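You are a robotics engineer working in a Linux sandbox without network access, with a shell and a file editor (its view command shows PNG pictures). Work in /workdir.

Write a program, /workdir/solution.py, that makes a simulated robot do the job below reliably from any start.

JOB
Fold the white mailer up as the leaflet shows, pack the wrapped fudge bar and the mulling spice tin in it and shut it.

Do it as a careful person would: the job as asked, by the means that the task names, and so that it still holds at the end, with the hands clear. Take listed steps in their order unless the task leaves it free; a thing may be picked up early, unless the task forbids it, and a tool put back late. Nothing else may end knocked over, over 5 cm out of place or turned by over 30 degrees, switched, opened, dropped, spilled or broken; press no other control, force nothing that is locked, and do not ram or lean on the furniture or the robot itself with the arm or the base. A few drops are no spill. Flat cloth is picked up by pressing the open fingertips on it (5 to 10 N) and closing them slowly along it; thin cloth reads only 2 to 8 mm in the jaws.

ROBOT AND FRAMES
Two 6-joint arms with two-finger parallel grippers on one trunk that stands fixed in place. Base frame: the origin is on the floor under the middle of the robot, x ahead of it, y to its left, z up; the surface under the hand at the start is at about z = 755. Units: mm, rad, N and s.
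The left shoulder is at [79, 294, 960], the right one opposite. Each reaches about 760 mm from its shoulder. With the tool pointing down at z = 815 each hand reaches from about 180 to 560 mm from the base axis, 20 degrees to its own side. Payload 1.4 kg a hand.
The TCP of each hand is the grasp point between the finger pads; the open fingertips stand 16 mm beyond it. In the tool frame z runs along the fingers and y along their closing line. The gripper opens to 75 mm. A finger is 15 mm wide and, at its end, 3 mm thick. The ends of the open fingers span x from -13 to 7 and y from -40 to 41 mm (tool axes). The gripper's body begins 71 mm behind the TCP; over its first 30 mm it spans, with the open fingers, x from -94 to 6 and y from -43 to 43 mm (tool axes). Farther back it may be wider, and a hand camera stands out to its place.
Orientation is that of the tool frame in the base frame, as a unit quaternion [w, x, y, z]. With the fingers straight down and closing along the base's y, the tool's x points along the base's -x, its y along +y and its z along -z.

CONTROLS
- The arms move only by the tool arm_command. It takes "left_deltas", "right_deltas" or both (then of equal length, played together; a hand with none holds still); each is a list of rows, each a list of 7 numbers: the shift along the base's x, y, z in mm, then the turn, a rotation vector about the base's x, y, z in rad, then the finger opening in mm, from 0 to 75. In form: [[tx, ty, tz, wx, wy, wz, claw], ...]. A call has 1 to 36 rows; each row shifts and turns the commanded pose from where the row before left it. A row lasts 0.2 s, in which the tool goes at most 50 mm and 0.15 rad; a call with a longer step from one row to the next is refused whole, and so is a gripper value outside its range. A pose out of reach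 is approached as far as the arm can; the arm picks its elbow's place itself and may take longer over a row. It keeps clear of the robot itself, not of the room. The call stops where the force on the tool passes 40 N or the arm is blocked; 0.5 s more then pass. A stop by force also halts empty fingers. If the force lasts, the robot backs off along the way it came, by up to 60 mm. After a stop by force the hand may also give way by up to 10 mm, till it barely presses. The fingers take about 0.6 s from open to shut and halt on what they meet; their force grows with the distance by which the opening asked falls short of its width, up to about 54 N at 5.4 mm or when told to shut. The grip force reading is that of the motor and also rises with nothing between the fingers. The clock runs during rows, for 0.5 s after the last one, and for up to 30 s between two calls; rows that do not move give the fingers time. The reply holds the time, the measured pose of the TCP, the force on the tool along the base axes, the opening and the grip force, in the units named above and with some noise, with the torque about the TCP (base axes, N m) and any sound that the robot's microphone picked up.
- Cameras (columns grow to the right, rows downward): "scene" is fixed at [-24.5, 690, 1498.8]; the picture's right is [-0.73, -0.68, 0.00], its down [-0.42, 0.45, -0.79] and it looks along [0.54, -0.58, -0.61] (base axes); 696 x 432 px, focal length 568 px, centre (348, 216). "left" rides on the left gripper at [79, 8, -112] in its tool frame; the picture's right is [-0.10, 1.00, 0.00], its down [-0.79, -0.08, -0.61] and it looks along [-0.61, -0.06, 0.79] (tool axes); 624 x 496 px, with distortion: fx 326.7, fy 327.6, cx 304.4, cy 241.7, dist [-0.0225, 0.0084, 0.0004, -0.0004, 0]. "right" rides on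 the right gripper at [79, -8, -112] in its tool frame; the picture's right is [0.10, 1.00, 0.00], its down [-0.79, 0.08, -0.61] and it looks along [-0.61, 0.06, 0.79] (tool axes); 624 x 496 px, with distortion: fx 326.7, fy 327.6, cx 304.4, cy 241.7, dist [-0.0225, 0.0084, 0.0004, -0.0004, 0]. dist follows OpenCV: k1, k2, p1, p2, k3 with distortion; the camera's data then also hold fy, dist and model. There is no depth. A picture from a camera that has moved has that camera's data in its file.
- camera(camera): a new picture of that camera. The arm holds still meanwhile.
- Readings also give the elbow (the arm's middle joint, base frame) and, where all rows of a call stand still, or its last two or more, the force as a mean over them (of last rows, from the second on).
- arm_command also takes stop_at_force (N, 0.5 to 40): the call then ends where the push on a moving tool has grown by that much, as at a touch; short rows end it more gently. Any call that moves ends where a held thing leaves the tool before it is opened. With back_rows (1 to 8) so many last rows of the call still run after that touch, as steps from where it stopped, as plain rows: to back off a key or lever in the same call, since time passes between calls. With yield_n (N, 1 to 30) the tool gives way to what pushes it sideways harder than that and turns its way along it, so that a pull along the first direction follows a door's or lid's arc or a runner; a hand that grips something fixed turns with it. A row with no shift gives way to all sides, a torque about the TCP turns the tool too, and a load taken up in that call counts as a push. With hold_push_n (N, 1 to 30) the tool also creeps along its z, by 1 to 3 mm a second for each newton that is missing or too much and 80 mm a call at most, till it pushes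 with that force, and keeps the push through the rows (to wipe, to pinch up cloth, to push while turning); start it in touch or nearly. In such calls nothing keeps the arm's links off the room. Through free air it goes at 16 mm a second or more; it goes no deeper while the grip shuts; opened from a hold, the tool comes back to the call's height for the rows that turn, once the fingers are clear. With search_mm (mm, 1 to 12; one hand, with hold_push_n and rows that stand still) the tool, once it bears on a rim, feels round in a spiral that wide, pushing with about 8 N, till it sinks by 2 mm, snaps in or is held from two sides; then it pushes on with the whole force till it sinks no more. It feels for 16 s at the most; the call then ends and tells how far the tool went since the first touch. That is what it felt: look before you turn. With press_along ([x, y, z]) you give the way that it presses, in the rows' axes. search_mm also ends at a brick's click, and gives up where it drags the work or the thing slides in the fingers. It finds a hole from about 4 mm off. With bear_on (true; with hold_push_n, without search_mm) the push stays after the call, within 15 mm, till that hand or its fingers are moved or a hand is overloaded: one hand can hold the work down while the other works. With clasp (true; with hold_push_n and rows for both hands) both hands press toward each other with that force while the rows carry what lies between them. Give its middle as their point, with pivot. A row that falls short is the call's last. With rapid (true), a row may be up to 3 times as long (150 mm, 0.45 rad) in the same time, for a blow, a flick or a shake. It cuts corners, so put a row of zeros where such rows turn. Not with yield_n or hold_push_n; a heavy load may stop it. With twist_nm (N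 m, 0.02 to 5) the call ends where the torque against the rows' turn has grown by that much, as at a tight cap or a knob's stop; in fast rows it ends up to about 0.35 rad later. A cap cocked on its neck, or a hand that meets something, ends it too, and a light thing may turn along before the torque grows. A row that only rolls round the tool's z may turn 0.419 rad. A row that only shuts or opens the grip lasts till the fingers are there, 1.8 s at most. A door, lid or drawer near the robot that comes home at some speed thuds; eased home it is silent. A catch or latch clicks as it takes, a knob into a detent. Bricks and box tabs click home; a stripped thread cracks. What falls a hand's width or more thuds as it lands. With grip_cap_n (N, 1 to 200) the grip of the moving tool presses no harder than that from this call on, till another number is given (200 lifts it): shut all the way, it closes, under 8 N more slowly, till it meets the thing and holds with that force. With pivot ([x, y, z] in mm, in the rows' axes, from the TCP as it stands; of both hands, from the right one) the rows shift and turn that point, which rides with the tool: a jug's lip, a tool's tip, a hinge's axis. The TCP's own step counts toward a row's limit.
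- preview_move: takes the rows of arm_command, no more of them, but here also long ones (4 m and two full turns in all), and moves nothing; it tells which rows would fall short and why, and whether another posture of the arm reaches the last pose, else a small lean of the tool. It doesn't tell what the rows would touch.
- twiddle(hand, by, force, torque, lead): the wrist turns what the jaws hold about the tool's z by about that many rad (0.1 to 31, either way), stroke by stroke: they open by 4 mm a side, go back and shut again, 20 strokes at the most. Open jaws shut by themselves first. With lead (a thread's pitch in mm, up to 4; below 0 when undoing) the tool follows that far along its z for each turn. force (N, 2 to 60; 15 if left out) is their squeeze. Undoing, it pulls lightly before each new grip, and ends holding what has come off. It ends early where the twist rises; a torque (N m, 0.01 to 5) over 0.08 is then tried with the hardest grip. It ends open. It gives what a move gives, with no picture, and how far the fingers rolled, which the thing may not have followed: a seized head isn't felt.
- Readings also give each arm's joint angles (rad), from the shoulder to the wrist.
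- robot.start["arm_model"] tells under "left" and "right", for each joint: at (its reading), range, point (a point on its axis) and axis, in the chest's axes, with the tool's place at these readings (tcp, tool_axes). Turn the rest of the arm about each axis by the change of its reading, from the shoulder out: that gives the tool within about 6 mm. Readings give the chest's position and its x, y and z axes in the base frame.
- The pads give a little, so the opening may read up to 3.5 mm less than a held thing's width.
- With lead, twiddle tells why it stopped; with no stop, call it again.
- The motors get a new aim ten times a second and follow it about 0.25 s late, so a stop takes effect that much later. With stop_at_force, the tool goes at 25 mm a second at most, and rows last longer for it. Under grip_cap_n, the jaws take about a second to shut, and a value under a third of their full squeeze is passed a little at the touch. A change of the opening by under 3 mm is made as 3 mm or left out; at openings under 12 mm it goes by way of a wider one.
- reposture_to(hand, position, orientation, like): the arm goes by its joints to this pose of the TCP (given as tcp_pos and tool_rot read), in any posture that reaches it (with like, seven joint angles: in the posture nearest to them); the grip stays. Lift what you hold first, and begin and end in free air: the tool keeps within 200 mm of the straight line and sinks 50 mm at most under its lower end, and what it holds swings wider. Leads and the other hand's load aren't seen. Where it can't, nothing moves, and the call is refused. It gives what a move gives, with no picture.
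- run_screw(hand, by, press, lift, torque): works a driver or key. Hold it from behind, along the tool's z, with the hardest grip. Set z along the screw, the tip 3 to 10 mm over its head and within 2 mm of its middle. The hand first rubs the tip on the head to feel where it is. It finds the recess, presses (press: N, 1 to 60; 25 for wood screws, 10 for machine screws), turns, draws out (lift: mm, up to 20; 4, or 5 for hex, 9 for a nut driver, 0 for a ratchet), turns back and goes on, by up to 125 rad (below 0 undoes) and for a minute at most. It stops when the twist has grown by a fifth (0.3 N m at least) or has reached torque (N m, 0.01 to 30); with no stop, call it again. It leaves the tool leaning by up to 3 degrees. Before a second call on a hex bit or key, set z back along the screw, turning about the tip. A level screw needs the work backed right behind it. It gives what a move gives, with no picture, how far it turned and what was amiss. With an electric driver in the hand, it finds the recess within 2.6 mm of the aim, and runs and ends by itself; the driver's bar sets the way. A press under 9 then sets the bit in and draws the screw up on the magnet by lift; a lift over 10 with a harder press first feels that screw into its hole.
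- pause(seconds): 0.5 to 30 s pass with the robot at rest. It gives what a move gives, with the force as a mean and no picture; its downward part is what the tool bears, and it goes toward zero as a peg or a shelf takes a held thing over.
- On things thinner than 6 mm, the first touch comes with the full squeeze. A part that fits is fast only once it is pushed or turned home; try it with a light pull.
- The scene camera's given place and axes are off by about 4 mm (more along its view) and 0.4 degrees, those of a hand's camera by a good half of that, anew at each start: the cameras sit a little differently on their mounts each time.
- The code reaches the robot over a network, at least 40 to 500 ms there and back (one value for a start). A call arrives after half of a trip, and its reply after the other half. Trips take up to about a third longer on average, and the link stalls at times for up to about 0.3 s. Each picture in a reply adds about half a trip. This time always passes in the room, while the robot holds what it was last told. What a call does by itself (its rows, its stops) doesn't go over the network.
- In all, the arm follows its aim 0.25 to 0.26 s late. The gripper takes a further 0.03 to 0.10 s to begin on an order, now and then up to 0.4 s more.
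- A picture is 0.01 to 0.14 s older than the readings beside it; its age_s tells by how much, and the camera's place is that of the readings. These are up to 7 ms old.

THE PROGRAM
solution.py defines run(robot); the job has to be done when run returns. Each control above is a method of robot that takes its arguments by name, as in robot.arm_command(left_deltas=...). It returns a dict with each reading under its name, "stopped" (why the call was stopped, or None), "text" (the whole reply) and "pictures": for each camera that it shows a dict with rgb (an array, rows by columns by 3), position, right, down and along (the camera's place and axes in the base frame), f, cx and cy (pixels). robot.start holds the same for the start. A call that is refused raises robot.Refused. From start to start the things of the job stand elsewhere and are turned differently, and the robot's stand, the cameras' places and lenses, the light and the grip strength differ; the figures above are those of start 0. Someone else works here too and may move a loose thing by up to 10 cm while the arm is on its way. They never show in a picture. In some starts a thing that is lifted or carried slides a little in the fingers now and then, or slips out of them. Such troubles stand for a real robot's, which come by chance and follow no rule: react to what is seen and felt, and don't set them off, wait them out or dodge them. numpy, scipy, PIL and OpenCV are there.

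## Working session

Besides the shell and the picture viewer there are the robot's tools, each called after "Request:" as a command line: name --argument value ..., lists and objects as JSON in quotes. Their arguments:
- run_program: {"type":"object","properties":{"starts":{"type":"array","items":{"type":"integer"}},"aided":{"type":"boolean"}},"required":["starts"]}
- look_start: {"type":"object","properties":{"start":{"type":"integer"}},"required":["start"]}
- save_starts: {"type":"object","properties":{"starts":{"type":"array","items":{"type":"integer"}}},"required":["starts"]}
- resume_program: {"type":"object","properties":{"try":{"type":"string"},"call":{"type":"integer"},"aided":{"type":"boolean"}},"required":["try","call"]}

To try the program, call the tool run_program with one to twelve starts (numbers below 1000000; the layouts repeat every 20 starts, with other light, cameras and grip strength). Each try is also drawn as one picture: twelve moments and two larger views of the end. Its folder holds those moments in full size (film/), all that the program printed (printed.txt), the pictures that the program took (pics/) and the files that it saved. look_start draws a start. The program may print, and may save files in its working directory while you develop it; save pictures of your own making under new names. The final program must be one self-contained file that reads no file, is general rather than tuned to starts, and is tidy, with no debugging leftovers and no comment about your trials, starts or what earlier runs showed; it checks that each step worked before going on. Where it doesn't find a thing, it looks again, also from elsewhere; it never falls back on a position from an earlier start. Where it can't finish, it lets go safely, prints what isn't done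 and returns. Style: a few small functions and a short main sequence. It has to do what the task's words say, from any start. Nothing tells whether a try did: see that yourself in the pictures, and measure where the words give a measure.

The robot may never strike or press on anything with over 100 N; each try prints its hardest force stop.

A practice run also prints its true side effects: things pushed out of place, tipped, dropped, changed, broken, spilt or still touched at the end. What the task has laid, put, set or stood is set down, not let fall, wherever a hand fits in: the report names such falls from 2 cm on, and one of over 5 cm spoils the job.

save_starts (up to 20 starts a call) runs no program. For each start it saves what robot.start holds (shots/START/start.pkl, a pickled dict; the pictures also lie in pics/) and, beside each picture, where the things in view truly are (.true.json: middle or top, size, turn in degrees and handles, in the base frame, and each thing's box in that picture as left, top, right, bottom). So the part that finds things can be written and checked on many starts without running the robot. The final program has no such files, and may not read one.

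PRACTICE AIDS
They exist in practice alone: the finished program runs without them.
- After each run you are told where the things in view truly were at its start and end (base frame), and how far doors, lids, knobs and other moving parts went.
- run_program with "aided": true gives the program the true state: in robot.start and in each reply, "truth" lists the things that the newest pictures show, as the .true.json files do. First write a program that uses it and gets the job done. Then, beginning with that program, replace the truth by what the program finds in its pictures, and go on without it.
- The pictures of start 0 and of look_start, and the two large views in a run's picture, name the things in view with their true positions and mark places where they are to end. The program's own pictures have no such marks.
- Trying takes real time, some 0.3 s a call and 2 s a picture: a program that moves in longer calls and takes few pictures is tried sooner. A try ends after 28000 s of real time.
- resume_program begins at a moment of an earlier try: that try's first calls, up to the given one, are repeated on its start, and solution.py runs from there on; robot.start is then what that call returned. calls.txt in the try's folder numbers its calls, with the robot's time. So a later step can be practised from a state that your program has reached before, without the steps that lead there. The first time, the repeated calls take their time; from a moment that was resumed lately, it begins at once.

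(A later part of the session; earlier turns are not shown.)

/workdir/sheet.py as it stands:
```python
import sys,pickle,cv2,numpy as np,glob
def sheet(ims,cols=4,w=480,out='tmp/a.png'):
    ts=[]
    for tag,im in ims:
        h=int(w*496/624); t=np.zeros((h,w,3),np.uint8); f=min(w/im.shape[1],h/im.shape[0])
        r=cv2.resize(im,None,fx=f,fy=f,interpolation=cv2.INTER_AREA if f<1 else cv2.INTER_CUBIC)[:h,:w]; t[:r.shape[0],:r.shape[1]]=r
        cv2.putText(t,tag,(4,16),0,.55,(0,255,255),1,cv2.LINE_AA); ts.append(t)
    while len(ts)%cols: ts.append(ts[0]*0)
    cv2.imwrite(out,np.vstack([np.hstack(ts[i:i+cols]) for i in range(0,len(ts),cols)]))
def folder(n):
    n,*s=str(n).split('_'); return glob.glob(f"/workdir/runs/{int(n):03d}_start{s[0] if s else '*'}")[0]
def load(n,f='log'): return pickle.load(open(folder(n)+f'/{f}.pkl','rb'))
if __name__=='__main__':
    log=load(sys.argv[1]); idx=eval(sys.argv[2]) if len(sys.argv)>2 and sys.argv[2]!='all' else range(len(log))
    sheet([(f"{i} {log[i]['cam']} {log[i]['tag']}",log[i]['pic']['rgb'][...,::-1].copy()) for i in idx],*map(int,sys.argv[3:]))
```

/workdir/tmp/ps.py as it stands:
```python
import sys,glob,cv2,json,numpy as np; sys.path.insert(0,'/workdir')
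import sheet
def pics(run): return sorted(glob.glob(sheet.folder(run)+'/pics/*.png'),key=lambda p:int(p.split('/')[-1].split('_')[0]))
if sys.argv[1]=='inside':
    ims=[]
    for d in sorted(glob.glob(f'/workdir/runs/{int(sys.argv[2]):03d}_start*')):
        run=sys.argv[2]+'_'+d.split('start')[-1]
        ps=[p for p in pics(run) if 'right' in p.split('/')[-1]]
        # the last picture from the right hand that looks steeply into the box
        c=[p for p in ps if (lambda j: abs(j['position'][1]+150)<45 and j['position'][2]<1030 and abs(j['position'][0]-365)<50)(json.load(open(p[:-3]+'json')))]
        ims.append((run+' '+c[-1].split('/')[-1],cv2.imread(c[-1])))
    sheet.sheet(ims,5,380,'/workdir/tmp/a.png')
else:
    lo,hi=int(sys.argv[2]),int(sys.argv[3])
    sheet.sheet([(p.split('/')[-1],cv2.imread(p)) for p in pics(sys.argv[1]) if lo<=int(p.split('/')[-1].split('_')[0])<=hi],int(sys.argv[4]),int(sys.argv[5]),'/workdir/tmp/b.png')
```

Request:
run_program --starts '[210,211,212,213,214,215,216,217,218,219]'

```text
start 210: the program ran to its end; ended at 926 s after 484 calls; force stops 0; side effects: none; picture: runs/076_start210/film.png
truly, at the start (base frame, mm): white mailer middle [425.0, 130.0, 756.0], turned -90.0 degrees; wrapped fudge bar middle [585.0, 492.0, 764.0], turned 151.0 degrees; white mailer inside top [429.0, 130.0, 758.0], turned -90.0 degrees; mulling spice tin middle [558.0, -237.0, 764.0], turned -100.0 degrees; white mailer left front ear middle [342.0, 239.0, 756.0], turned to -0.0 degrees (shut 90.0, open 0.0); white mailer left outer wall middle [425.0, 249.0, 756.0], turned to -0.0 degrees (shut 90.0, open 0.0); white mailer front wall middle [341.0, 130.0, 756.0], turned to 0.0 degrees (shut 90.0, open 0.0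); white mailer left wall top middle [425.0, 283.0, 756.0], turned to 0.0 degrees (shut 90.0, open 0.0); white mailer left inner wall middle [425.0, 316.0, 756.0], turned to 0.0 degrees (shut 90.0, open 0.0); white mailer left back ear middle [508.0, 239.0, 756.0], turned to 0.0 degrees (shut 90.0, open 0.0); white mailer right front ear middle [342.0, 21.0, 756.0], turned to -0.0 degrees (shut 90.0, open 0.0); white mailer back wall middle [510.0, 130.0, 756.0], turned to -0.0 degrees (shut 90.0, open 0.0); white mailer right outer wall middle [425.0, 11.0, 756.0], turned to -0.0 degrees (shut 90.0, open 0.0); white mailer left lid wing middle [593.0, 229.0, 756.0], turned to 0.0 degrees (shut 90.0, open 0.0); white mailer right wall top middle [425.0, -23.0, 756.0], turned to 0.0 degrees (shut 90.0, open 0.0); white mailer right back ear middle [508.0, 21.0, 756.0], turned to 0.0 degrees (shut 90.0, open 0.0)
truly, at the end (base frame, mm): white mailer middle [380.0, 1.0, 756.0], turned -90.0 degrees; white mailer left wall top middle [380.0, 86.0, 818.0], turned to 80.6 degrees (shut 90.0, open 0.0); white mailer right wall top middle [380.0, -85.0, 818.0], turned to 82.2 degrees (shut 90.0, open 0.0); white mailer left lid wing middle [381.0, 77.0, 793.0], turned to 92.2 degrees (shut 90.0, open 0.0); white mailer left outer wall middle [380.0, 89.0, 787.0], turned to 89.6 degrees (shut 90.0, open 0.0); white mailer left inner wall middle [380.0, 82.0, 789.0], turned to 98.6 degrees (shut 90.0, open 0.0); white mailer right lid wing middle [381.0, -76.0, 793.0], turned to 91.5 degrees (shut 90.0, open 0.0); white mailer right outer wall middle [380.0, -88.0, 787.0], turned to 89.6 degrees (shut 90.0, open 0.0); white mailer right inner wall middle [380.0, -81.0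, 788.0], turned to 97.1 degrees (shut 90.0, open 0.0); white mailer lid middle [380.0, 1.0, 815.0], turned to 91.1 degrees (shut 90.0, open 0.0); white mailer tuck flap middle [329.0, 1.0, 786.0], turned to 88.5 degrees (shut 90.0, open 0.0); white mailer front wall middle [326.0, 1.0, 787.0], turned to 89.2 degrees (shut 90.0, open 0.0); white mailer back wall middle [433.0, 1.0, 787.0], turned to 91.2 degrees (shut 90.0, open 0.0)
truly, parts that move: white mailer left front ear turns from 90 (shut) to 0 (open) degrees: -0 at the start, -26.2 to 153.7 on the way, 89.5 at the end; white mailer left outer wall turns from 90 (shut) to 0 (open) degrees: -0 at the start, -0.7 to 90.3 on the way, 89.6 at the end; white mailer front wall turns from 90 (shut) to 0 (open) degrees: 0 at the start, 0 to 147.6 on the way, 89.2 at the end; white mailer left wall top turns from 90 (shut) to 0 (open) degrees: 0 at the start, -0.2 to 94.2 on the way, 80.6 at the end; white mailer left inner wall turns from 90 (shut) to 0 (open) degrees: 0 at the start, 0 to 111.1 on the way, 98.6 at the end; white mailer left back ear turns from 90 (shut) to 0 (open) degrees: 0 at the start, -35.8 to 159.2 on the way, 89.5 at the end; white mailer right front ear turns from 90 (shut) to 0 (open) degrees: -0 at the start, -26.2 to 156.2 on the way, 89.6 at the end; white mailer back wall turns from 90 (shut) to 0 (open) degrees: -0 at the start, -1.8 to 150.3 on the way, 91.2 at the end
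The mailer is folded, packed and shut.

start 211: the program ran to its end; ended at 1081 s after 518 calls; force stops 0; side effects: none; picture: runs/076_start211/film.png
truly, at the start (base frame, mm): white mailer middle [275.0, 80.0, 756.0], turned -90.0 degrees; wrapped fudge bar middle [428.0, 413.0, 764.0], turned 25.0 degrees; white mailer inside top [279.0, 80.0, 758.0], turned -90.0 degrees; mulling spice tin middle [401.0, -192.0, 764.0], turned -94.0 degrees; white mailer right outer wall middle [275.0, -39.0, 756.0], turned to -0.0 degrees (shut 90.0, open 0.0); white mailer right wall top middle [275.0, -73.0, 756.0], turned to 0.0 degrees (shut 90.0, open 0.0); white mailer right inner wall middle [275.0, -106.0, 756.0], turned to 0.0 degrees (shut 90.0, open 0.0); white mailer right front ear middle [192.0, -29.0, 756.0], turned to -0.0 degrees (shut 90.0, open 0.0); white mailer right back ear middle [358.0, -29.0, 756.0], turned to 0.0 degrees (shut 90.0, open 0.0); white mailer front wall middle [191.0, 80.0, 756.0], turned to 0.0 degrees (shut 90.0, open 0.0); white mailer back wall middle [360.0, 80.0, 756.0], turned to -0.0 degrees (shut 90.0, open 0.0); white mailer right lid wing middle [443.0, -19.0, 756.0], turned to 0.0 degrees (shut 90.0, open 0.0); white mailer lid middle [442.0, 80.0, 756.0], turned to -0.0 degrees (shut 90.0, open 0.0); white mailer left outer wall middle [275.0, 199.0, 756.0], turned to -0.0 degrees (shut 90.0, open 0.0); white mailer left front ear middle [192.0, 189.0, 756.0], turned to -0.0 degrees (shut 90.0, open 0.0); white mailer left back ear middle [358.0, 189.0, 756.0], turned to 0.0 degrees (shut 90.0, open 0.0)
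truly, at the end (base frame, mm): white mailer middle [382.0, -5.0, 756.0], turned -90.0 degrees; white mailer left wall top middle [382.0, 80.0, 818.0], turned to 80.7 degrees (shut 90.0, open 0.0); white mailer right wall top middle [382.0, -91.0, 818.0], turned to 80.9 degrees (shut 90.0, open 0.0); white mailer left lid wing middle [383.0, 71.0, 793.0], turned to 92.0 degrees (shut 90.0, open 0.0); white mailer left outer wall middle [382.0, 83.0, 787.0], turned to 89.6 degrees (shut 90.0, open 0.0); white mailer right lid wing middle [383.0, -81.0, 793.0], turned to 94.0 degrees (shut 90.0, open 0.0); white mailer left inner wall middle [382.0, 76.0, 789.0], turned to 98.5 degrees (shut 90.0, open 0.0); white mailer right outer wall middle [382.0, -94.0, 787.0], turned to 89.6 degrees (shut 90.0, open 0.0); white mailer right inner wall middle [382.0, -87.0, 789.0], turned to 98.3 degrees (shut 90.0, open 0.0); white mailer lid middle [382.0, -5.0, 815.0], turned to 91.3 degrees (shut 90.0, open 0.0); white mailer tuck flap middle [331.0, -5.0, 786.0], turned to 88.3 degrees (shut 90.0, open 0.0); white mailer front wall middle [328.0, -5.0, 787.0], turned to 89.3 degrees (shut 90.0, open 0.0); white mailer back wall middle [435.0, -6.0, 787.0], turned to 91.1 degrees (shut 90.0, open 0.0); leaflet middle [690.0, 300.0, 888.0], turned -90.0 degrees
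truly, parts that move: white mailer right outer wall turns from 90 (shut) to 0 (open) degrees: -0 at the start, -1 to 90.1 on the way, 89.6 at the end; white mailer right wall top turns from 90 (shut) to 0 (open) degrees: 0 at the start, -0.6 to 88.4 on the way, 80.9 at the end; white mailer right inner wall turns from 90 (shut) to 0 (open) degrees: 0 at the start, 0 to 111.4 on the way, 98.3 at the end; white mailer right front ear turns from 90 (shut) to 0 (open) degrees: -0 at the start, -27.8 to 160.4 on the way, 90 at the end; white mailer right back ear turns from 90 (shut) to 0 (open) degrees: 0 at the start, -29.8 to 159.2 on the way, 90 at the end; white mailer front wall turns from 90 (shut) to 0 (open) degrees: 0 at the start, 0 to 148.6 on the way, 89.3 at the end; white mailer back wall turns from 90 (shut) to 0 (open) degrees: -0 at the start, -0.2 to 148.8 on the way, 91.1 at the end; white mailer right lid wing turns from 90 (shut) to 0 (open) degrees: 0 at the start, -1.4 to 159.4 on the way, 94 at the end
Trouble: the spice tin is not where it was seen
The mailer is folded, packed and shut.

start 212: the program ran to its end; ended at 897 s after 493 calls; force stops 0; side effects: none; picture: runs/076_start212/film.png
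truly, at the start (base frame, mm): white mailer middle [375.0, 130.0, 756.0], turned -90.0 degrees; wrapped fudge bar middle [465.0, 458.0, 764.0], turned 141.0 degrees; white mailer inside top [379.0, 130.0, 758.0], turned -90.0 degrees; mulling spice tin middle [513.0, -240.0, 764.0], turned -71.0 degrees; white mailer left inner wall middle [375.0, 316.0, 756.0], turned to 0.0 degrees (shut 90.0, open 0.0); white mailer left wall top middle [375.0, 283.0, 756.0], turned to 0.0 degrees (shut 90.0, open 0.0); white mailer left front ear middle [292.0, 239.0, 756.0], turned to -0.0 degrees (shut 90.0, open 0.0); white mailer left outer wall middle [375.0, 249.0, 756.0], turned to -0.0 degrees (shut 90.0, open 0.0); white mailer right inner wall middle [375.0, -56.0, 756.0], turned to 0.0 degrees (shut 90.0, open 0.0)
truly, at the end (base frame, mm): white mailer middle [383.0, 0.0, 756.0], turned -89.0 degrees; white mailer left wall top middle [382.0, 86.0, 818.0], turned to 83.5 degrees (shut 90.0, open 0.0); white mailer right wall top middle [384.0, -85.0, 818.0], turned to 83.1 degrees (shut 90.0, open 0.0); white mailer left lid wing middle [383.0, 78.0, 793.0], turned to 89.7 degrees (shut 90.0, open 0.0); white mailer right lid wing middle [385.0, -76.0, 793.0], turned to 91.6 degrees (shut 90.0, open 0.0); white mailer left outer wall middle [382.0, 89.0, 787.0], turned to 89.6 degrees (shut 90.0, open 0.0); white mailer right outer wall middle [384.0, -88.0, 787.0], turned to 89.6 degrees (shut 90.0, open 0.0); white mailer left inner wall middle [382.0, 82.0, 788.0], turned to 95.8 degrees (shut 90.0, open 0.0); white mailer right inner wall middle [384.0, -81.0, 788.0], turned to 96.2 degrees (shut 90.0, open 0.0); white mailer lid middle [384.0, 0.0, 816.0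], turned to 91.0 degrees (shut 90.0, open 0.0); white mailer tuck flap middle [332.0, 0.0, 787.0], turned to 88.5 degrees (shut 90.0, open 0.0); white mailer front wall middle [329.0, 0.0, 787.0], turned to 89.3 degrees (shut 90.0, open 0.0); white mailer back wall middle [437.0, 1.0, 787.0], turned to 91.1 degrees (shut 90.0, open 0.0)
truly, parts that move: white mailer left inner wall turns from 90 (shut) to 0 (open) degrees: 0 at the start, 0 to 103.9 on the way, 95.8 at the end; white mailer left wall top turns from 90 (shut) to 0 (open) degrees: 0 at the start, -0.2 to 96.8 on the way, 83.5 at the end; white mailer left front ear turns from 90 (shut) to 0 (open) degrees: -0 at the start, -26.8 to 157 on the way, 89.5 at the end; white mailer left outer wall turns from 90 (shut) to 0 (open) degrees: -0 at the start, -0.3 to 90.5 on the way, 89.6 at the end; white mailer right inner wall turns from 90 (shut) to 0 (open) degrees: 0 at the start, 0 to 102.9 on the way, 96.2 at the end; white mailer right wall top turns from 90 (shut) to 0 (open) degrees: 0 at the start, -0.9 to 98.1 on the way, 83.1 at the end; white mailer right outer wall turns from 90 (shut) to 0 (open) degrees: -0 at the start, -1.7 to 90.4 on the way, 89.6 at the end; white mailer left back ear turns from 90 (shut) to 0 (open) degrees: 0 at the start, -28.6 to 156.4 on the way, 89.5 at the end
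The mailer is folded, packed and shut.

start 213: the program ran to its end; ended at 1152 s after 565 calls; force stops 0; side effects: none; picture: runs/076_start213/film.png
truly, at the start (base frame, mm): white mailer middle [425.0, 30.0, 756.0], turned -90.0 degrees; wrapped fudge bar middle [556.0, 348.0, 764.0], turned -9.0 degrees; white mailer inside top [429.0, 30.0, 758.0], turned -90.0 degrees; mulling spice tin middle [565.0, -311.0, 764.0], turned -96.0 degrees; white mailer left front ear middle [342.0, 139.0, 756.0], turned to -0.0 degrees (shut 90.0, open 0.0); white mailer right front ear middle [342.0, -79.0, 756.0], turned to -0.0 degrees (shut 90.0, open 0.0); white mailer right wall top middle [425.0, -123.0, 756.0], turned to 0.0 degrees (shut 90.0, open 0.0); white mailer right inner wall middle [425.0, -156.0, 756.0], turned to 0.0 degrees (shut 90.0, open 0.0); white mailer right outer wall middle [425.0, -89.0, 756.0], turned to -0.0 degrees (shut 90.0, open 0.0); white mailer left outer wall middle [425.0, 149.0, 756.0], turned to -0.0 degrees (shut 90.0, open 0.0); white mailer front wall middle [341.0, 30.0, 756.0], turned to 0.0 degrees (shut 90.0, open 0.0); white mailer left wall top middle [425.0, 183.0, 756.0], turned to 0.0 degrees (shut 90.0, open 0.0); white mailer left inner wall middle [425.0, 216.0, 756.0], turned to 0.0 degrees (shut 90.0, open 0.0); white mailer right back ear middle [508.0, -79.0, 756.0], turned to 0.0 degrees (shut 90.0, open 0.0); white mailer left back ear middle [508.0, 139.0, 756.0], turned to 0.0 degrees (shut 90.0, open 0.0); white mailer back wall middle [510.0, 30.0, 756.0], turned to -0.0 degrees (shut 90.0, open 0.0)
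truly, at the end (base frame, mm): white mailer middle [336.0, 1.0, 756.0], turned -82.0 degrees; white mailer left wall top middle [324.0, 85.0, 818.0], turned to 80.3 degrees (shut 90.0, open 0.0); white mailer right wall top middle [349.0, -83.0, 818.0], turned to 80.9 degrees (shut 90.0, open 0.0); white mailer left lid wing middle [326.0, 76.0, 793.0], turned to 92.8 degrees (shut 90.0, open 0.0); white mailer left outer wall middle [324.0, 89.0, 787.0], turned to 89.6 degrees (shut 90.0, open 0.0); white mailer left inner wall middle [325.0, 82.0, 789.0], turned to 98.9 degrees (shut 90.0, open 0.0); white mailer right lid wing middle [348.0, -75.0, 793.0], turned to 90.9 degrees (shut 90.0, open 0.0); white mailer right outer wall middle [349.0, -87.0, 787.0], turned to 89.6 degrees (shut 90.0, open 0.0); white mailer right inner wall middle [348.0, -80.0, 789.0], turned to 98.3 degrees (shut 90.0, open 0.0); white mailer lid middle [337.0, 1.0, 816.0], turned to 91.0 degrees (shut 90.0, open 0.0); white mailer tuck flap middle [286.0, -6.0, 787.0], turned to 88.6 degrees (shut 90.0, open 0.0); white mailer front wall middle [283.0, -7.0, 787.0], turned to 89.2 degrees (shut 90.0, open 0.0); white mailer back wall middle [389.0, 9.0, 787.0], turned to 91.2 degrees (shut 90.0, open 0.0)
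truly, parts that move: white mailer left front ear turns from 90 (shut) to 0 (open) degrees: -0 at the start, -26 to 161.4 on the way, 89.5 at the end; white mailer right front ear turns from 90 (shut) to 0 (open) degrees: -0 at the start, -26 to 155.9 on the way, 89.7 at the end; white mailer right wall top turns from 90 (shut) to 0 (open) degrees: 0 at the start, -0.8 to 95.4 on the way, 80.9 at the end; white mailer right inner wall turns from 90 (shut) to 0 (open) degrees: 0 at the start, 0 to 111.6 on the way, 98.3 at the end; white mailer right outer wall turns from 90 (shut) to 0 (open) degrees: -0 at the start, -1.8 to 90.4 on the way, 89.6 at the end; white mailer left outer wall turns from 90 (shut) to 0 (open) degrees: -0 at the start, -0 to 90.2 on the way, 89.6 at the end; white mailer front wall turns from 90 (shut) to 0 (open) degrees: 0 at the start, 0 to 147.6 on the way, 89.2 at the end; white mailer left wall top turns from 90 (shut) to 0 (open) degrees: 0 at the start, -0.2 to 94.2 on the way, 80.3 at the end
Trouble: the left wing stays flat
Trouble: the front wall does not stand
Trouble: the lid does not bend
The mailer is folded, packed and shut.

start 214: the program ran to its end; ended at 1054 s after 487 calls; force stops 0; side effects: none; picture: runs/076_start214/film.png
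truly, at the start (base frame, mm): white mailer middle [425.0, 130.0, 756.0], turned -90.0 degrees; wrapped fudge bar middle [508.0, 504.0, 764.0], turned -93.0 degrees; white mailer inside top [429.0, 130.0, 758.0], turned -90.0 degrees; mulling spice tin middle [576.0, -230.0, 764.0], turned -88.0 degrees; white mailer left front ear middle [342.0, 239.0, 756.0], turned to -0.0 degrees (shut 90.0, open 0.0); white mailer left outer wall middle [425.0, 249.0, 756.0], turned to -0.0 degrees (shut 90.0, open 0.0); white mailer left wall top middle [425.0, 283.0, 756.0], turned to 0.0 degrees (shut 90.0, open 0.0); white mailer front wall middle [341.0, 130.0, 756.0], turned to 0.0 degrees (shut 90.0, open 0.0); white mailer left inner wall middle [425.0, 316.0, 756.0], turned to 0.0 degrees (shut 90.0, open 0.0); white mailer left back ear middle [508.0, 239.0, 756.0], turned to 0.0 degrees (shut 90.0, open 0.0); white mailer right front ear middle [342.0, 21.0, 756.0], turned to -0.0 degrees (shut 90.0, open 0.0); white mailer back wall middle [510.0, 130.0, 756.0], turned to -0.0 degrees (shut 90.0, open 0.0); white mailer right outer wall middle [425.0, 11.0, 756.0], turned to -0.0 degrees (shut 90.0, open 0.0); white mailer left lid wing middle [593.0, 229.0, 756.0], turned to 0.0 degrees (shut 90.0, open 0.0); white mailer right wall top middle [425.0, -23.0, 756.0], turned to 0.0 degrees (shut 90.0, open 0.0); white mailer right back ear middle [508.0, 21.0, 756.0], turned to 0.0 degrees (shut 90.0, open 0.0)
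truly, at the end (base frame, mm): white mailer middle [385.0, 4.0, 756.0], turned -91.0 degrees; white mailer left wall top middle [387.0, 89.0, 818.0], turned to 83.3 degrees (shut 90.0, open 0.0); white mailer right wall top middle [383.0, -81.0, 818.0], turned to 83.3 degrees (shut 90.0, open 0.0); white mailer left lid wing middle [387.0, 80.0, 793.0], turned to 91.8 degrees (shut 90.0, open 0.0); white mailer left outer wall middle [387.0, 92.0, 787.0], turned to 89.6 degrees (shut 90.0, open 0.0); white mailer left inner wall middle [386.0, 85.0, 788.0], turned to 96.0 degrees (shut 90.0, open 0.0); white mailer right lid wing middle [384.0, -72.0, 793.0], turned to 92.1 degrees (shut 90.0, open 0.0); white mailer right outer wall middle [383.0, -85.0, 787.0], turned to 89.6 degrees (shut 90.0, open 0.0); white mailer right inner wall middle [383.0, -77.0, 788.0], turned to 96.0 degrees (shut 90.0, open 0.0); white mailer lid middle [385.0, 4.0, 816.0], turned to 90.7 degrees (shut 90.0, open 0.0); white mailer tuck flap middle [333.0, 5.0, 787.0], turned to 88.9 degrees (shut 90.0, open 0.0); white mailer front wall middle [330.0, 5.0, 787.0], turned to 89.2 degrees (shut 90.0, open 0.0); white mailer back wall middle [438.0, 3.0, 787.0], turned to 91.1 degrees (shut 90.0, open 0.0)
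truly, parts that move: white mailer left front ear turns from 90 (shut) to 0 (open) degrees: -0 at the start, -31.1 to 155.9 on the way, 89.5 at the end; white mailer left outer wall turns from 90 (shut) to 0 (open) degrees: -0 at the start, -0.1 to 90.2 on the way, 89.6 at the end; white mailer left wall top turns from 90 (shut) to 0 (open) degrees: 0 at the start, -0.6 to 94.9 on the way, 83.3 at the end; white mailer front wall turns from 90 (shut) to 0 (open) degrees: 0 at the start, 0 to 149.4 on the way, 89.2 at the end; white mailer left inner wall turns from 90 (shut) to 0 (open) degrees: 0 at the start, -0.3 to 102.9 on the way, 96 at the end; white mailer left back ear turns from 90 (shut) to 0 (open) degrees: 0 at the start, -33 to 157.1 on the way, 89.5 at the end; white mailer right front ear turns from 90 (shut) to 0 (open) degrees: -0 at the start, -31.1 to 155 on the way, 89.9 at the end; white mailer back wall turns from 90 (shut) to 0 (open) degrees: -0 at the start, -0.2 to 149.6 on the way, 91.1 at the end
The mailer is folded, packed and shut.

start 215: the program ran to its end; ended at 927 s after 521 calls; force stops 0; side effects: none; picture: runs/076_start215/film.png
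truly, at the start (base frame, mm): white mailer middle [275.0, 80.0, 756.0], turned -90.0 degrees; wrapped fudge bar middle [384.0, 406.0, 764.0], turned -44.0 degrees; white mailer inside top [279.0, 80.0, 758.0], turned -90.0 degrees; mulling spice tin middle [430.0, -225.0, 764.0], turned 97.0 degrees; white mailer right wall top middle [275.0, -73.0, 756.0], turned to 0.0 degrees (shut 90.0, open 0.0); white mailer right outer wall middle [275.0, -39.0, 756.0], turned to -0.0 degrees (shut 90.0, open 0.0); white mailer right inner wall middle [275.0, -106.0, 756.0], turned to 0.0 degrees (shut 90.0, open 0.0); white mailer left inner wall middle [275.0, 266.0, 756.0], turned to 0.0 degrees (shut 90.0, open 0.0); white mailer left wall top middle [275.0, 233.0, 756.0], turned to 0.0 degrees (shut 90.0, open 0.0); white mailer right back ear middle [358.0, -29.0, 756.0], turned to 0.0 degrees (shut 90.0, open 0.0); white mailer right front ear middle [192.0, -29.0, 756.0], turned to -0.0 degrees (shut 90.0, open 0.0); white mailer left back ear middle [358.0, 189.0, 756.0], turned to 0.0 degrees (shut 90.0, open 0.0); white mailer left outer wall middle [275.0, 199.0, 756.0], turned to -0.0 degrees (shut 90.0, open 0.0); white mailer left lid wing middle [443.0, 179.0, 756.0], turned to 0.0 degrees (shut 90.0, open 0.0); white mailer back wall middle [360.0, 80.0, 756.0], turned to -0.0 degrees (shut 90.0, open 0.0); white mailer front wall middle [191.0, 80.0, 756.0], turned to 0.0 degrees (shut 90.0, open 0.0)
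truly, at the end (base frame, mm): white mailer middle [388.0, 1.0, 756.0], turned -89.0 degrees; white mailer right wall top middle [389.0, -84.0, 818.0], turned to 82.8 degrees (shut 90.0, open 0.0); white mailer left wall top middle [387.0, 86.0, 818.0], turned to 81.3 degrees (shut 90.0, open 0.0); white mailer right lid wing middle [390.0, -75.0, 793.0], turned to 91.3 degrees (shut 90.0, open 0.0); white mailer right outer wall middle [389.0, -87.0, 787.0], turned to 89.6 degrees (shut 90.0, open 0.0); white mailer left lid wing middle [388.0, 78.0, 793.0], turned to 90.6 degrees (shut 90.0, open 0.0); white mailer left outer wall middle [387.0, 90.0, 787.0], turned to 89.6 degrees (shut 90.0, open 0.0); white mailer right inner wall middle [389.0, -80.0, 788.0], turned to 96.5 degrees (shut 90.0, open 0.0); white mailer left inner wall middle [387.0, 83.0, 789.0], turned to 97.9 degrees (shut 90.0, open 0.0); white mailer lid middle [388.0, 1.0, 815.0], turned to 91.3 degrees (shut 90.0, open 0.0); white mailer tuck flap middle [337.0, 0.0, 786.0], turned to 88.3 degrees (shut 90.0, open 0.0); white mailer front wall middle [334.0, 0.0, 787.0], turned to 89.3 degrees (shut 90.0, open 0.0); white mailer back wall middle [441.0, 2.0, 787.0], turned to 91.1 degrees (shut 90.0, open 0.0); leaflet middle [660.0, 308.0, 888.0], turned -88.0 degrees
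truly, parts that move: white mailer right wall top turns from 90 (shut) to 0 (open) degrees: 0 at the start, -0.9 to 98.1 on the way, 82.8 at the end; white mailer right outer wall turns from 90 (shut) to 0 (open) degrees: -0 at the start, -0.2 to 90.4 on the way, 89.6 at the end; white mailer right inner wall turns from 90 (shut) to 0 (open) degrees: 0 at the start, 0 to 106.2 on the way, 96.5 at the end; white mailer left inner wall turns from 90 (shut) to 0 (open) degrees: 0 at the start, -0.1 to 111.7 on the way, 97.9 at the end; white mailer left wall top turns from 90 (shut) to 0 (open) degrees: 0 at the start, -0.3 to 92.1 on the way, 81.3 at the end; white mailer right back ear turns from 90 (shut) to 0 (open) degrees: 0 at the start, -35.9 to 165.4 on the way, 89.8 at the end; white mailer right front ear turns from 90 (shut) to 0 (open) degrees: -0 at the start, -33.3 to 154.3 on the way, 89.7 at the end; white mailer left back ear turns from 90 (shut) to 0 (open) degrees: 0 at the start, -35.9 to 157.2 on the way, 89.5 at the end
The mailer is folded, packed and shut.

start 216: the program ran to its end; ended at 899 s after 490 calls; force stops 0; side effects: none; picture: runs/076_start216/film.png
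truly, at the start (base frame, mm): white mailer middle [375.0, 80.0, 756.0], turned -90.0 degrees; wrapped fudge bar middle [478.0, 422.0, 764.0], turned -139.0 degrees; white mailer inside top [379.0, 80.0, 758.0], turned -90.0 degrees; mulling spice tin middle [537.0, -223.0, 764.0], turned 114.0 degrees; white mailer left inner wall middle [375.0, 266.0, 756.0], turned to 0.0 degrees (shut 90.0, open 0.0); white mailer left wall top middle [375.0, 233.0, 756.0], turned to 0.0 degrees (shut 90.0, open 0.0); white mailer left front ear middle [292.0, 189.0, 756.0], turned to -0.0 degrees (shut 90.0, open 0.0); white mailer right inner wall middle [375.0, -106.0, 756.0], turned to 0.0 degrees (shut 90.0, open 0.0); white mailer left outer wall middle [375.0, 199.0, 756.0], turned to -0.0 degrees (shut 90.0, open 0.0); white mailer right wall top middle [375.0, -73.0, 756.0], turned to 0.0 degrees (shut 90.0, open 0.0); white mailer left back ear middle [458.0, 189.0, 756.0], turned to 0.0 degrees (shut 90.0, open 0.0); white mailer right outer wall middle [375.0, -39.0, 756.0], turned to -0.0 degrees (shut 90.0, open 0.0); white mailer right front ear middle [292.0, -29.0, 756.0], turned to -0.0 degrees (shut 90.0, open 0.0)
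truly, at the end (base frame, mm): white mailer middle [378.0, 2.0, 756.0], turned -90.0 degrees; white mailer right wall top middle [378.0, -84.0, 818.0], turned to 80.1 degrees (shut 90.0, open 0.0); white mailer left wall top middle [379.0, 87.0, 818.0], turned to 80.9 degrees (shut 90.0, open 0.0); white mailer right lid wing middle [379.0, -76.0, 793.0], turned to 89.8 degrees (shut 90.0, open 0.0); white mailer right outer wall middle [378.0, -87.0, 787.0], turned to 89.6 degrees (shut 90.0, open 0.0); white mailer left lid wing middle [379.0, 78.0, 793.0], turned to 92.1 degrees (shut 90.0, open 0.0); white mailer left outer wall middle [379.0, 90.0, 787.0], turned to 89.6 degrees (shut 90.0, open 0.0); white mailer right inner wall middle [378.0, -80.0, 789.0], turned to 99.1 degrees (shut 90.0, open 0.0); white mailer left inner wall middle [379.0, 83.0, 789.0], turned to 98.3 degrees (shut 90.0, open 0.0); white mailer lid middle [379.0, 2.0, 815.0], turned to 91.1 degrees (shut 90.0, open 0.0); white mailer tuck flap middle [327.0, 2.0, 786.0], turned to 88.5 degrees (shut 90.0, open 0.0); white mailer front wall middle [324.0, 2.0, 787.0], turned to 89.2 degrees (shut 90.0, open 0.0); white mailer back wall middle [432.0, 1.0, 787.0], turned to 91.2 degrees (shut 90.0, open 0.0)
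truly, parts that move: white mailer left inner wall turns from 90 (shut) to 0 (open) degrees: 0 at the start, -0.1 to 106.3 on the way, 98.3 at the end; white mailer left wall top turns from 90 (shut) to 0 (open) degrees: 0 at the start, -0.1 to 89.6 on the way, 80.9 at the end; white mailer left front ear turns from 90 (shut) to 0 (open) degrees: -0 at the start, -31.1 to 155 on the way, 89.5 at the end; white mailer right inner wall turns from 90 (shut) to 0 (open) degrees: 0 at the start, 0 to 110.5 on the way, 99.1 at the end; white mailer left outer wall turns from 90 (shut) to 0 (open) degrees: -0 at the start, -0.1 to 89.8 on the way, 89.6 at the end; white mailer right wall top turns from 90 (shut) to 0 (open) degrees: 0 at the start, -1 to 85.5 on the way, 80.1 at the end; white mailer left back ear turns from 90 (shut) to 0 (open) degrees: 0 at the start, -32.8 to 159.3 on the way, 89.5 at the end; white mailer right outer wall turns from 90 (shut) to 0 (open) degrees: -0 at the start, -0.3 to 90.4 on the way, 89.6 at the end
The mailer is folded, packed and shut.

start 217: the program ran to its end; ended at 922 s after 501 calls; force stops 0; side effects: none; picture: runs/076_start217/film.png
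truly, at the start (base frame, mm): white mailer middle [375.0, 130.0, 756.0], turned -90.0 degrees; wrapped fudge bar middle [461.0, 478.0, 764.0], turned -77.0 degrees; white mailer inside top [379.0, 130.0, 758.0], turned -90.0 degrees; mulling spice tin middle [527.0, -219.0, 764.0], turned -117.0 degrees; white mailer left inner wall middle [375.0, 316.0, 756.0], turned to 0.0 degrees (shut 90.0, open 0.0); white mailer left wall top middle [375.0, 283.0, 756.0], turned to 0.0 degrees (shut 90.0, open 0.0); white mailer left front ear middle [292.0, 239.0, 756.0], turned to -0.0 degrees (shut 90.0, open 0.0); white mailer left outer wall middle [375.0, 249.0, 756.0], turned to -0.0 degrees (shut 90.0, open 0.0); white mailer right inner wall middle [375.0, -56.0, 756.0], turned to 0.0 degrees (shut 90.0, open 0.0); white mailer right wall top middle [375.0, -23.0, 756.0], turned to 0.0 degrees (shut 90.0, open 0.0); white mailer left back ear middle [458.0, 239.0, 756.0], turned to 0.0 degrees (shut 90.0, open 0.0)
truly, at the end (base frame, mm): white mailer middle [380.0, 3.0, 756.0], turned -90.0 degrees; white mailer left wall top middle [380.0, 88.0, 818.0], turned to 80.5 degrees (shut 90.0, open 0.0); white mailer right wall top middle [381.0, -82.0, 818.0], turned to 81.0 degrees (shut 90.0, open 0.0); white mailer left lid wing middle [381.0, 79.0, 793.0], turned to 91.8 degrees (shut 90.0, open 0.0); white mailer left outer wall middle [380.0, 92.0, 787.0], turned to 89.6 degrees (shut 90.0, open 0.0); white mailer left inner wall middle [380.0, 85.0, 789.0], turned to 98.7 degrees (shut 90.0, open 0.0); white mailer right lid wing middle [382.0, -73.0, 793.0], turned to 91.0 degrees (shut 90.0, open 0.0); white mailer right outer wall middle [381.0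, -85.0, 787.0], turned to 89.6 degrees (shut 90.0, open 0.0); white mailer right inner wall middle [381.0, -78.0, 789.0], turned to 98.3 degrees (shut 90.0, open 0.0); white mailer lid middle [381.0, 3.0, 815.0], turned to 91.2 degrees (shut 90.0, open 0.0); white mailer tuck flap middle [329.0, 3.0, 786.0], turned to 88.3 degrees (shut 90.0, open 0.0); white mailer front wall middle [326.0, 3.0, 787.0], turned to 89.2 degrees (shut 90.0, open 0.0); white mailer back wall middle [434.0, 4.0, 787.0], turned to 91.2 degrees (shut 90.0, open 0.0)
truly, parts that move: white mailer left inner wall turns from 90 (shut) to 0 (open) degrees: 0 at the start, 0 to 111.4 on the way, 98.7 at the end; white mailer left wall top turns from 90 (shut) to 0 (open) degrees: 0 at the start, -0.1 to 92.9 on the way, 80.5 at the end; white mailer left front ear turns from 90 (shut) to 0 (open) degrees: -0 at the start, -27.8 to 156.1 on the way, 89.5 at the end; white mailer left outer wall turns from 90 (shut) to 0 (open) degrees: -0 at the start, -0.1 to 90.3 on the way, 89.6 at the end; white mailer right inner wall turns from 90 (shut) to 0 (open) degrees: 0 at the start, 0 to 111.3 on the way, 98.3 at the end; white mailer right wall top turns from 90 (shut) to 0 (open) degrees: 0 at the start, -0.7 to 92.5 on the way, 81 at the end; white mailer left back ear turns from 90 (shut) to 0 (open) degrees: 0 at the start, -30.9 to 162.4 on the way, 89.5 at the end; white mailer right outer wall turns from 90 (shut) to 0 (open) degrees: -0 at the start, -2.7 to 90.4 on the way, 89.6 at the end
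The mailer is folded, packed and shut.

start 218: the program ran to its end; ended at 933 s after 524 calls; force stops 0; side effects: none; picture: runs/076_start218/film.png
truly, at the start (base frame, mm): white mailer middle [275.0, -70.0, 756.0], turned -90.0 degrees; wrapped fudge bar middle [369.0, 288.0, 764.0], turned 62.0 degrees; white mailer inside top [279.0, -70.0, 758.0], turned -90.0 degrees; mulling spice tin middle [405.0, -413.0, 764.0], turned -88.0 degrees; white mailer left outer wall middle [275.0, 49.0, 756.0], turned to -0.0 degrees (shut 90.0, open 0.0); white mailer left wall top middle [275.0, 83.0, 756.0], turned to 0.0 degrees (shut 90.0, open 0.0); white mailer left inner wall middle [275.0, 116.0, 756.0], turned to 0.0 degrees (shut 90.0, open 0.0); white mailer left front ear middle [192.0, 39.0, 756.0], turned to -0.0 degrees (shut 90.0, open 0.0); white mailer left back ear middle [358.0, 39.0, 756.0], turned to 0.0 degrees (shut 90.0, open 0.0); white mailer front wall middle [191.0, -70.0, 756.0], turned to 0.0 degrees (shut 90.0, open 0.0); white mailer back wall middle [360.0, -70.0, 756.0], turned to -0.0 degrees (shut 90.0, open 0.0); white mailer left lid wing middle [443.0, 29.0, 756.0], turned to 0.0 degrees (shut 90.0, open 0.0); white mailer lid middle [442.0, -70.0, 756.0], turned to -0.0 degrees (shut 90.0, open 0.0); white mailer right outer wall middle [275.0, -189.0, 756.0], turned to -0.0 degrees (shut 90.0, open 0.0); white mailer right front ear middle [192.0, -179.0, 756.0], turned to -0.0 degrees (shut 90.0, open 0.0); white mailer right back ear middle [358.0, -179.0, 756.0], turned to 0.0 degrees (shut 90.0, open 0.0)
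truly, at the end (base frame, mm): white mailer middle [389.0, 1.0, 756.0], turned -90.0 degrees; white mailer left wall top middle [389.0, 87.0, 818.0], turned to 81.6 degrees (shut 90.0, open 0.0); white mailer right wall top middle [389.0, -84.0, 818.0], turned to 80.6 degrees (shut 90.0, open 0.0); white mailer left lid wing middle [390.0, 78.0, 793.0], turned to 91.0 degrees (shut 90.0, open 0.0); white mailer left outer wall middle [389.0, 90.0, 787.0], turned to 89.6 degrees (shut 90.0, open 0.0); white mailer right lid wing middle [389.0, -75.0, 793.0], turned to 92.5 degrees (shut 90.0, open 0.0); white mailer left inner wall middle [389.0, 83.0, 789.0], turned to 97.6 degrees (shut 90.0, open 0.0); white mailer right outer wall middle [389.0, -87.0, 787.0], turned to 89.6 degrees (shut 90.0, open 0.0); white mailer right inner wall middle [389.0, -80.0, 789.0], turned to 98.7 degrees (shut 90.0, open 0.0); white mailer lid middle [389.0, 1.0, 816.0], turned to 90.9 degrees (shut 90.0, open 0.0); white mailer tuck flap middle [337.0, 1.0, 787.0], turned to 88.7 degrees (shut 90.0, open 0.0); white mailer front wall middle [334.0, 1.0, 787.0], turned to 89.2 degrees (shut 90.0, open 0.0); white mailer back wall middle [442.0, 1.0, 787.0], turned to 91.2 degrees (shut 90.0, open 0.0); leaflet middle [671.0, 163.0, 888.0], turned -88.0 degrees
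truly, parts that move: white mailer left outer wall turns from 90 (shut) to 0 (open) degrees: -0 at the start, -0.6 to 90.4 on the way, 89.6 at the end; white mailer left wall top turns from 90 (shut) to 0 (open) degrees: 0 at the start, -0.1 to 98 on the way, 81.6 at the end; white mailer left inner wall turns from 90 (shut) to 0 (open) degrees: 0 at the start, 0 to 110.8 on the way, 97.6 at the end; white mailer left front ear turns from 90 (shut) to 0 (open) degrees: -0 at the start, -27.9 to 154 on the way, 89.5 at the end; white mailer left back ear turns from 90 (shut) to 0 (open) degrees: 0 at the start, -33.4 to 157.8 on the way, 89.5 at the end; white mailer front wall turns from 90 (shut) to 0 (open) degrees: 0 at the start, 0 to 148.6 on the way, 89.2 at the end; white mailer back wall turns from 90 (shut) to 0 (open) degrees: -0 at the start, -0.2 to 149.7 on the way, 91.2 at the end; white mailer left lid wing turns from 90 (shut) to 0 (open) degrees: 0 at the start, -13.6 to 154.5 on the way, 91 at the end
Trouble: the front wall does not stand
The mailer is folded, packed and shut.

start 219: the program ran to its end; ended at 872 s after 479 calls; force stops 0; side effects: none; picture: runs/076_start219/film.png
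truly, at the start (base frame, mm): white mailer middle [325.0, 80.0, 756.0], turned -90.0 degrees; wrapped fudge bar middle [408.0, 457.0, 764.0], turned -164.0 degrees; white mailer inside top [329.0, 80.0, 758.0], turned -90.0 degrees; mulling spice tin middle [486.0, -292.0, 764.0], turned 110.0 degrees; white mailer left front ear middle [242.0, 189.0, 756.0], turned to -0.0 degrees (shut 90.0, open 0.0); white mailer left outer wall middle [325.0, 199.0, 756.0], turned to -0.0 degrees (shut 90.0, open 0.0); white mailer left wall top middle [325.0, 233.0, 756.0], turned to 0.0 degrees (shut 90.0, open 0.0); white mailer front wall middle [241.0, 80.0, 756.0], turned to 0.0 degrees (shut 90.0, open 0.0); white mailer left inner wall middle [325.0, 266.0, 756.0], turned to 0.0 degrees (shut 90.0, open 0.0); white mailer left back ear middle [408.0, 189.0, 756.0], turned to 0.0 degrees (shut 90.0, open 0.0); white mailer back wall middle [410.0, 80.0, 756.0], turned to -0.0 degrees (shut 90.0, open 0.0); white mailer right front ear middle [242.0, -29.0, 756.0], turned to -0.0 degrees (shut 90.0, open 0.0); white mailer left lid wing middle [493.0, 179.0, 756.0], turned to 0.0 degrees (shut 90.0, open 0.0); white mailer right outer wall middle [325.0, -39.0, 756.0], turned to -0.0 degrees (shut 90.0, open 0.0); white mailer lid middle [492.0, 80.0, 756.0], turned to -0.0 degrees (shut 90.0, open 0.0); white mailer right back ear middle [408.0, -29.0, 756.0], turned to 0.0 degrees (shut 90.0, open 0.0)
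truly, at the end (base frame, mm): white mailer middle [375.0, 2.0, 756.0], turned -89.0 degrees; white mailer left wall top middle [374.0, 88.0, 818.0], turned to 81.5 degrees (shut 90.0, open 0.0); white mailer right wall top middle [376.0, -83.0, 818.0], turned to 82.8 degrees (shut 90.0, open 0.0); white mailer left lid wing middle [375.0, 79.0, 793.0], turned to 91.1 degrees (shut 90.0, open 0.0); white mailer right lid wing middle [377.0, -74.0, 793.0], turned to 90.9 degrees (shut 90.0, open 0.0); white mailer left outer wall middle [374.0, 91.0, 787.0], turned to 89.6 degrees (shut 90.0, open 0.0); white mailer right outer wall middle [376.0, -86.0, 787.0], turned to 89.6 degrees (shut 90.0, open 0.0); white mailer left inner wall middle [374.0, 84.0, 789.0], turned to 97.8 degrees (shut 90.0, open 0.0); white mailer right inner wall middle [376.0, -79.0, 788.0], turned to 96.5 degrees (shut 90.0, open 0.0); white mailer lid middle [375.0, 2.0, 815.0], turned to 91.2 degrees (shut 90.0, open 0.0); white mailer tuck flap middle [324.0, 2.0, 786.0], turned to 88.4 degrees (shut 90.0, open 0.0); white mailer front wall middle [321.0, 2.0, 787.0], turned to 89.3 degrees (shut 90.0, open 0.0); white mailer back wall middle [428.0, 3.0, 787.0], turned to 91.1 degrees (shut 90.0, open 0.0); leaflet middle [718.0, 326.0, 888.0], turned -91.0 degrees
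truly, parts that move: white mailer left front ear turns from 90 (shut) to 0 (open) degrees: -0 at the start, -29 to 158.5 on the way, 89.5 at the end; white mailer left outer wall turns from 90 (shut) to 0 (open) degrees: -0 at the start, -0.1 to 90 on the way, 89.6 at the end; white mailer left wall top turns from 90 (shut) to 0 (open) degrees: 0 at the start, -0.1 to 95 on the way, 81.5 at the end; white mailer front wall turns from 90 (shut) to 0 (open) degrees: 0 at the start, 0 to 148.9 on the way, 89.3 at the end; white mailer left inner wall turns from 90 (shut) to 0 (open) degrees: 0 at the start, 0 to 111.8 on the way, 97.8 at the end; white mailer left back ear turns from 90 (shut) to 0 (open) degrees: 0 at the start, -35 to 152.3 on the way, 89.5 at the end; white mailer back wall turns from 90 (shut) to 0 (open) degrees: -0 at the start, -0.1 to 150.1 on the way, 91.1 at the end; white mailer right front ear turns from 90 (shut) to 0 (open) degrees: -0 at the start, -29 to 153.5 on the way, 89.5 at the end
The mailer is folded, packed and shut.
```

```bash
cd /workdir; cmp sol.py solution.py && echo same; wc -l solution.py; python3 tmp/ps.py inside 76; ls -la tmp/a.png
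```

```text
same
1564 solution.py
-rw-r--r-- 1 agent agent 1688739 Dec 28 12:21 tmp/a.png
```

View /workdir/tmp/a.png

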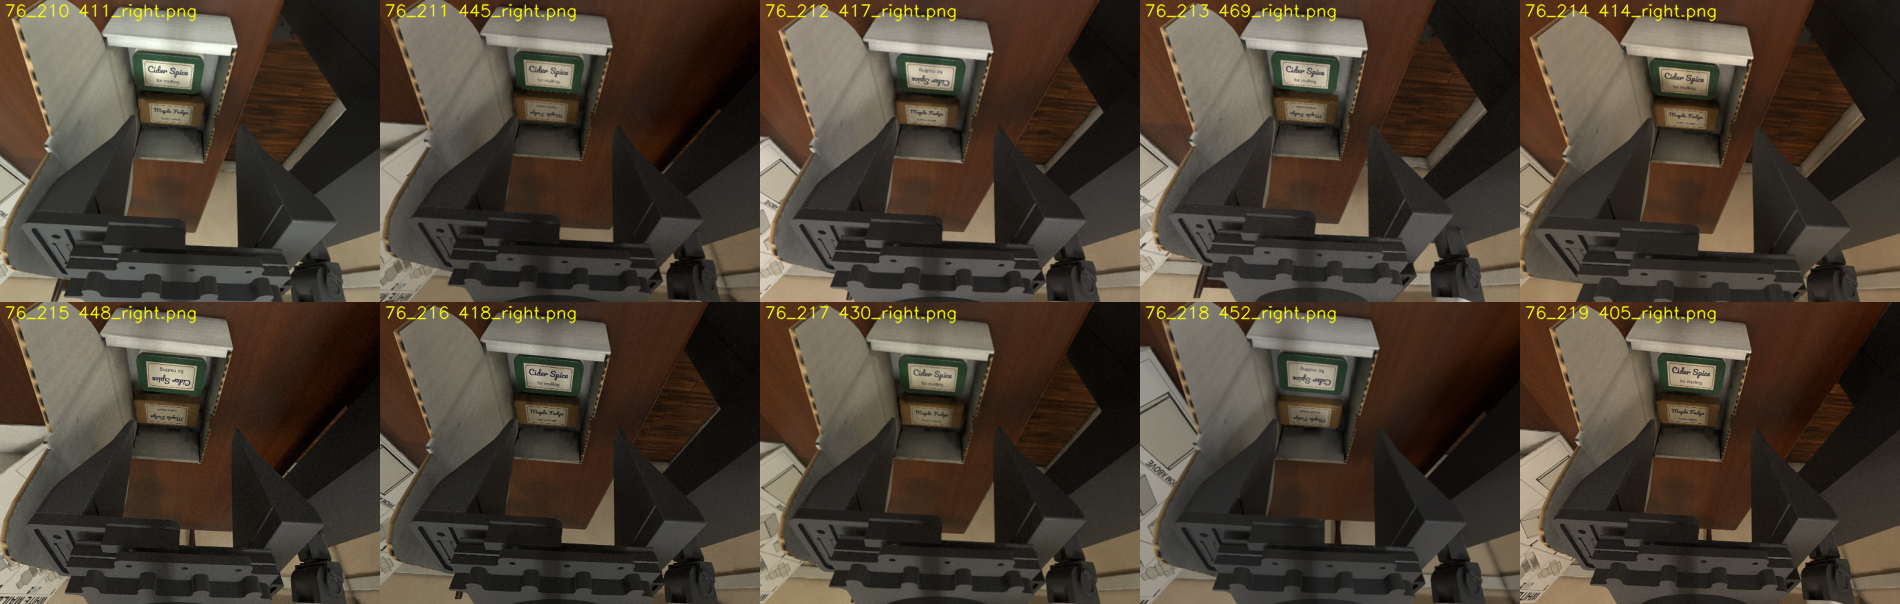

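```bash
cd /workdir; ls; cat tmp/ps.py; ls -d tries/* 2>/dev/null | tail -15
```

```text
__pycache__
build.sh
chk.py
clr.py
core.py
dev.py
devrun.py
exp_common.py
fake.py
last.sh
mk.sh
o.sh
pics
plan.py
runs
sheet.py
shots
sol.py
solution.py
src
src_063
src_065
src_066
src_066b
src_067
src_068
src_069
src_070
src_073
src_076
start0
sub.py
tmp
tr.sh
vis.py
import sys,glob,cv2,json,numpy as np; sys.path.insert(0,'/workdir')
import sheet
def pics(run): return sorted(glob.glob(sheet.folder(run)+'/pics/*.png'),key=lambda p:int(p.split('/')[-1].split('_')[0]))
if sys.argv[1]=='inside':
    ims=[]
    for d in sorted(glob.glob(f'/workdir/runs/{int(sys.argv[2]):03d}_start*')):
        run=sys.argv[2]+'_'+d.split('start')[-1]
        ps=[p for p in pics(run) if 'right' in p.split('/')[-1]]
        # the last picture from the right hand that looks steeply into the box
        c=[p for p in ps if (lambda j: abs(j['position'][1]+150)<45 and j['position'][2]<1030 and abs(j['position'][0]-365)<50)(json.load(open(p[:-3]+'json')))]
        ims.append((run+' '+c[-1].split('/')[-1],cv2.imread(c[-1])))
    sheet.sheet(ims,5,380,'/workdir/tmp/a.png')
else:
    lo,hi=int(sys.argv[2]),int(sys.argv[3])
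    sheet.sheet([(p.split('/')[-1],cv2.imread(p)) for p in pics(sys.argv[1]) if lo<=int(p.split('/')[-1].split('_')[0])<=hi],int(sys.argv[4]),int(sys.argv[5]),'/workdir/tmp/b.png')
```

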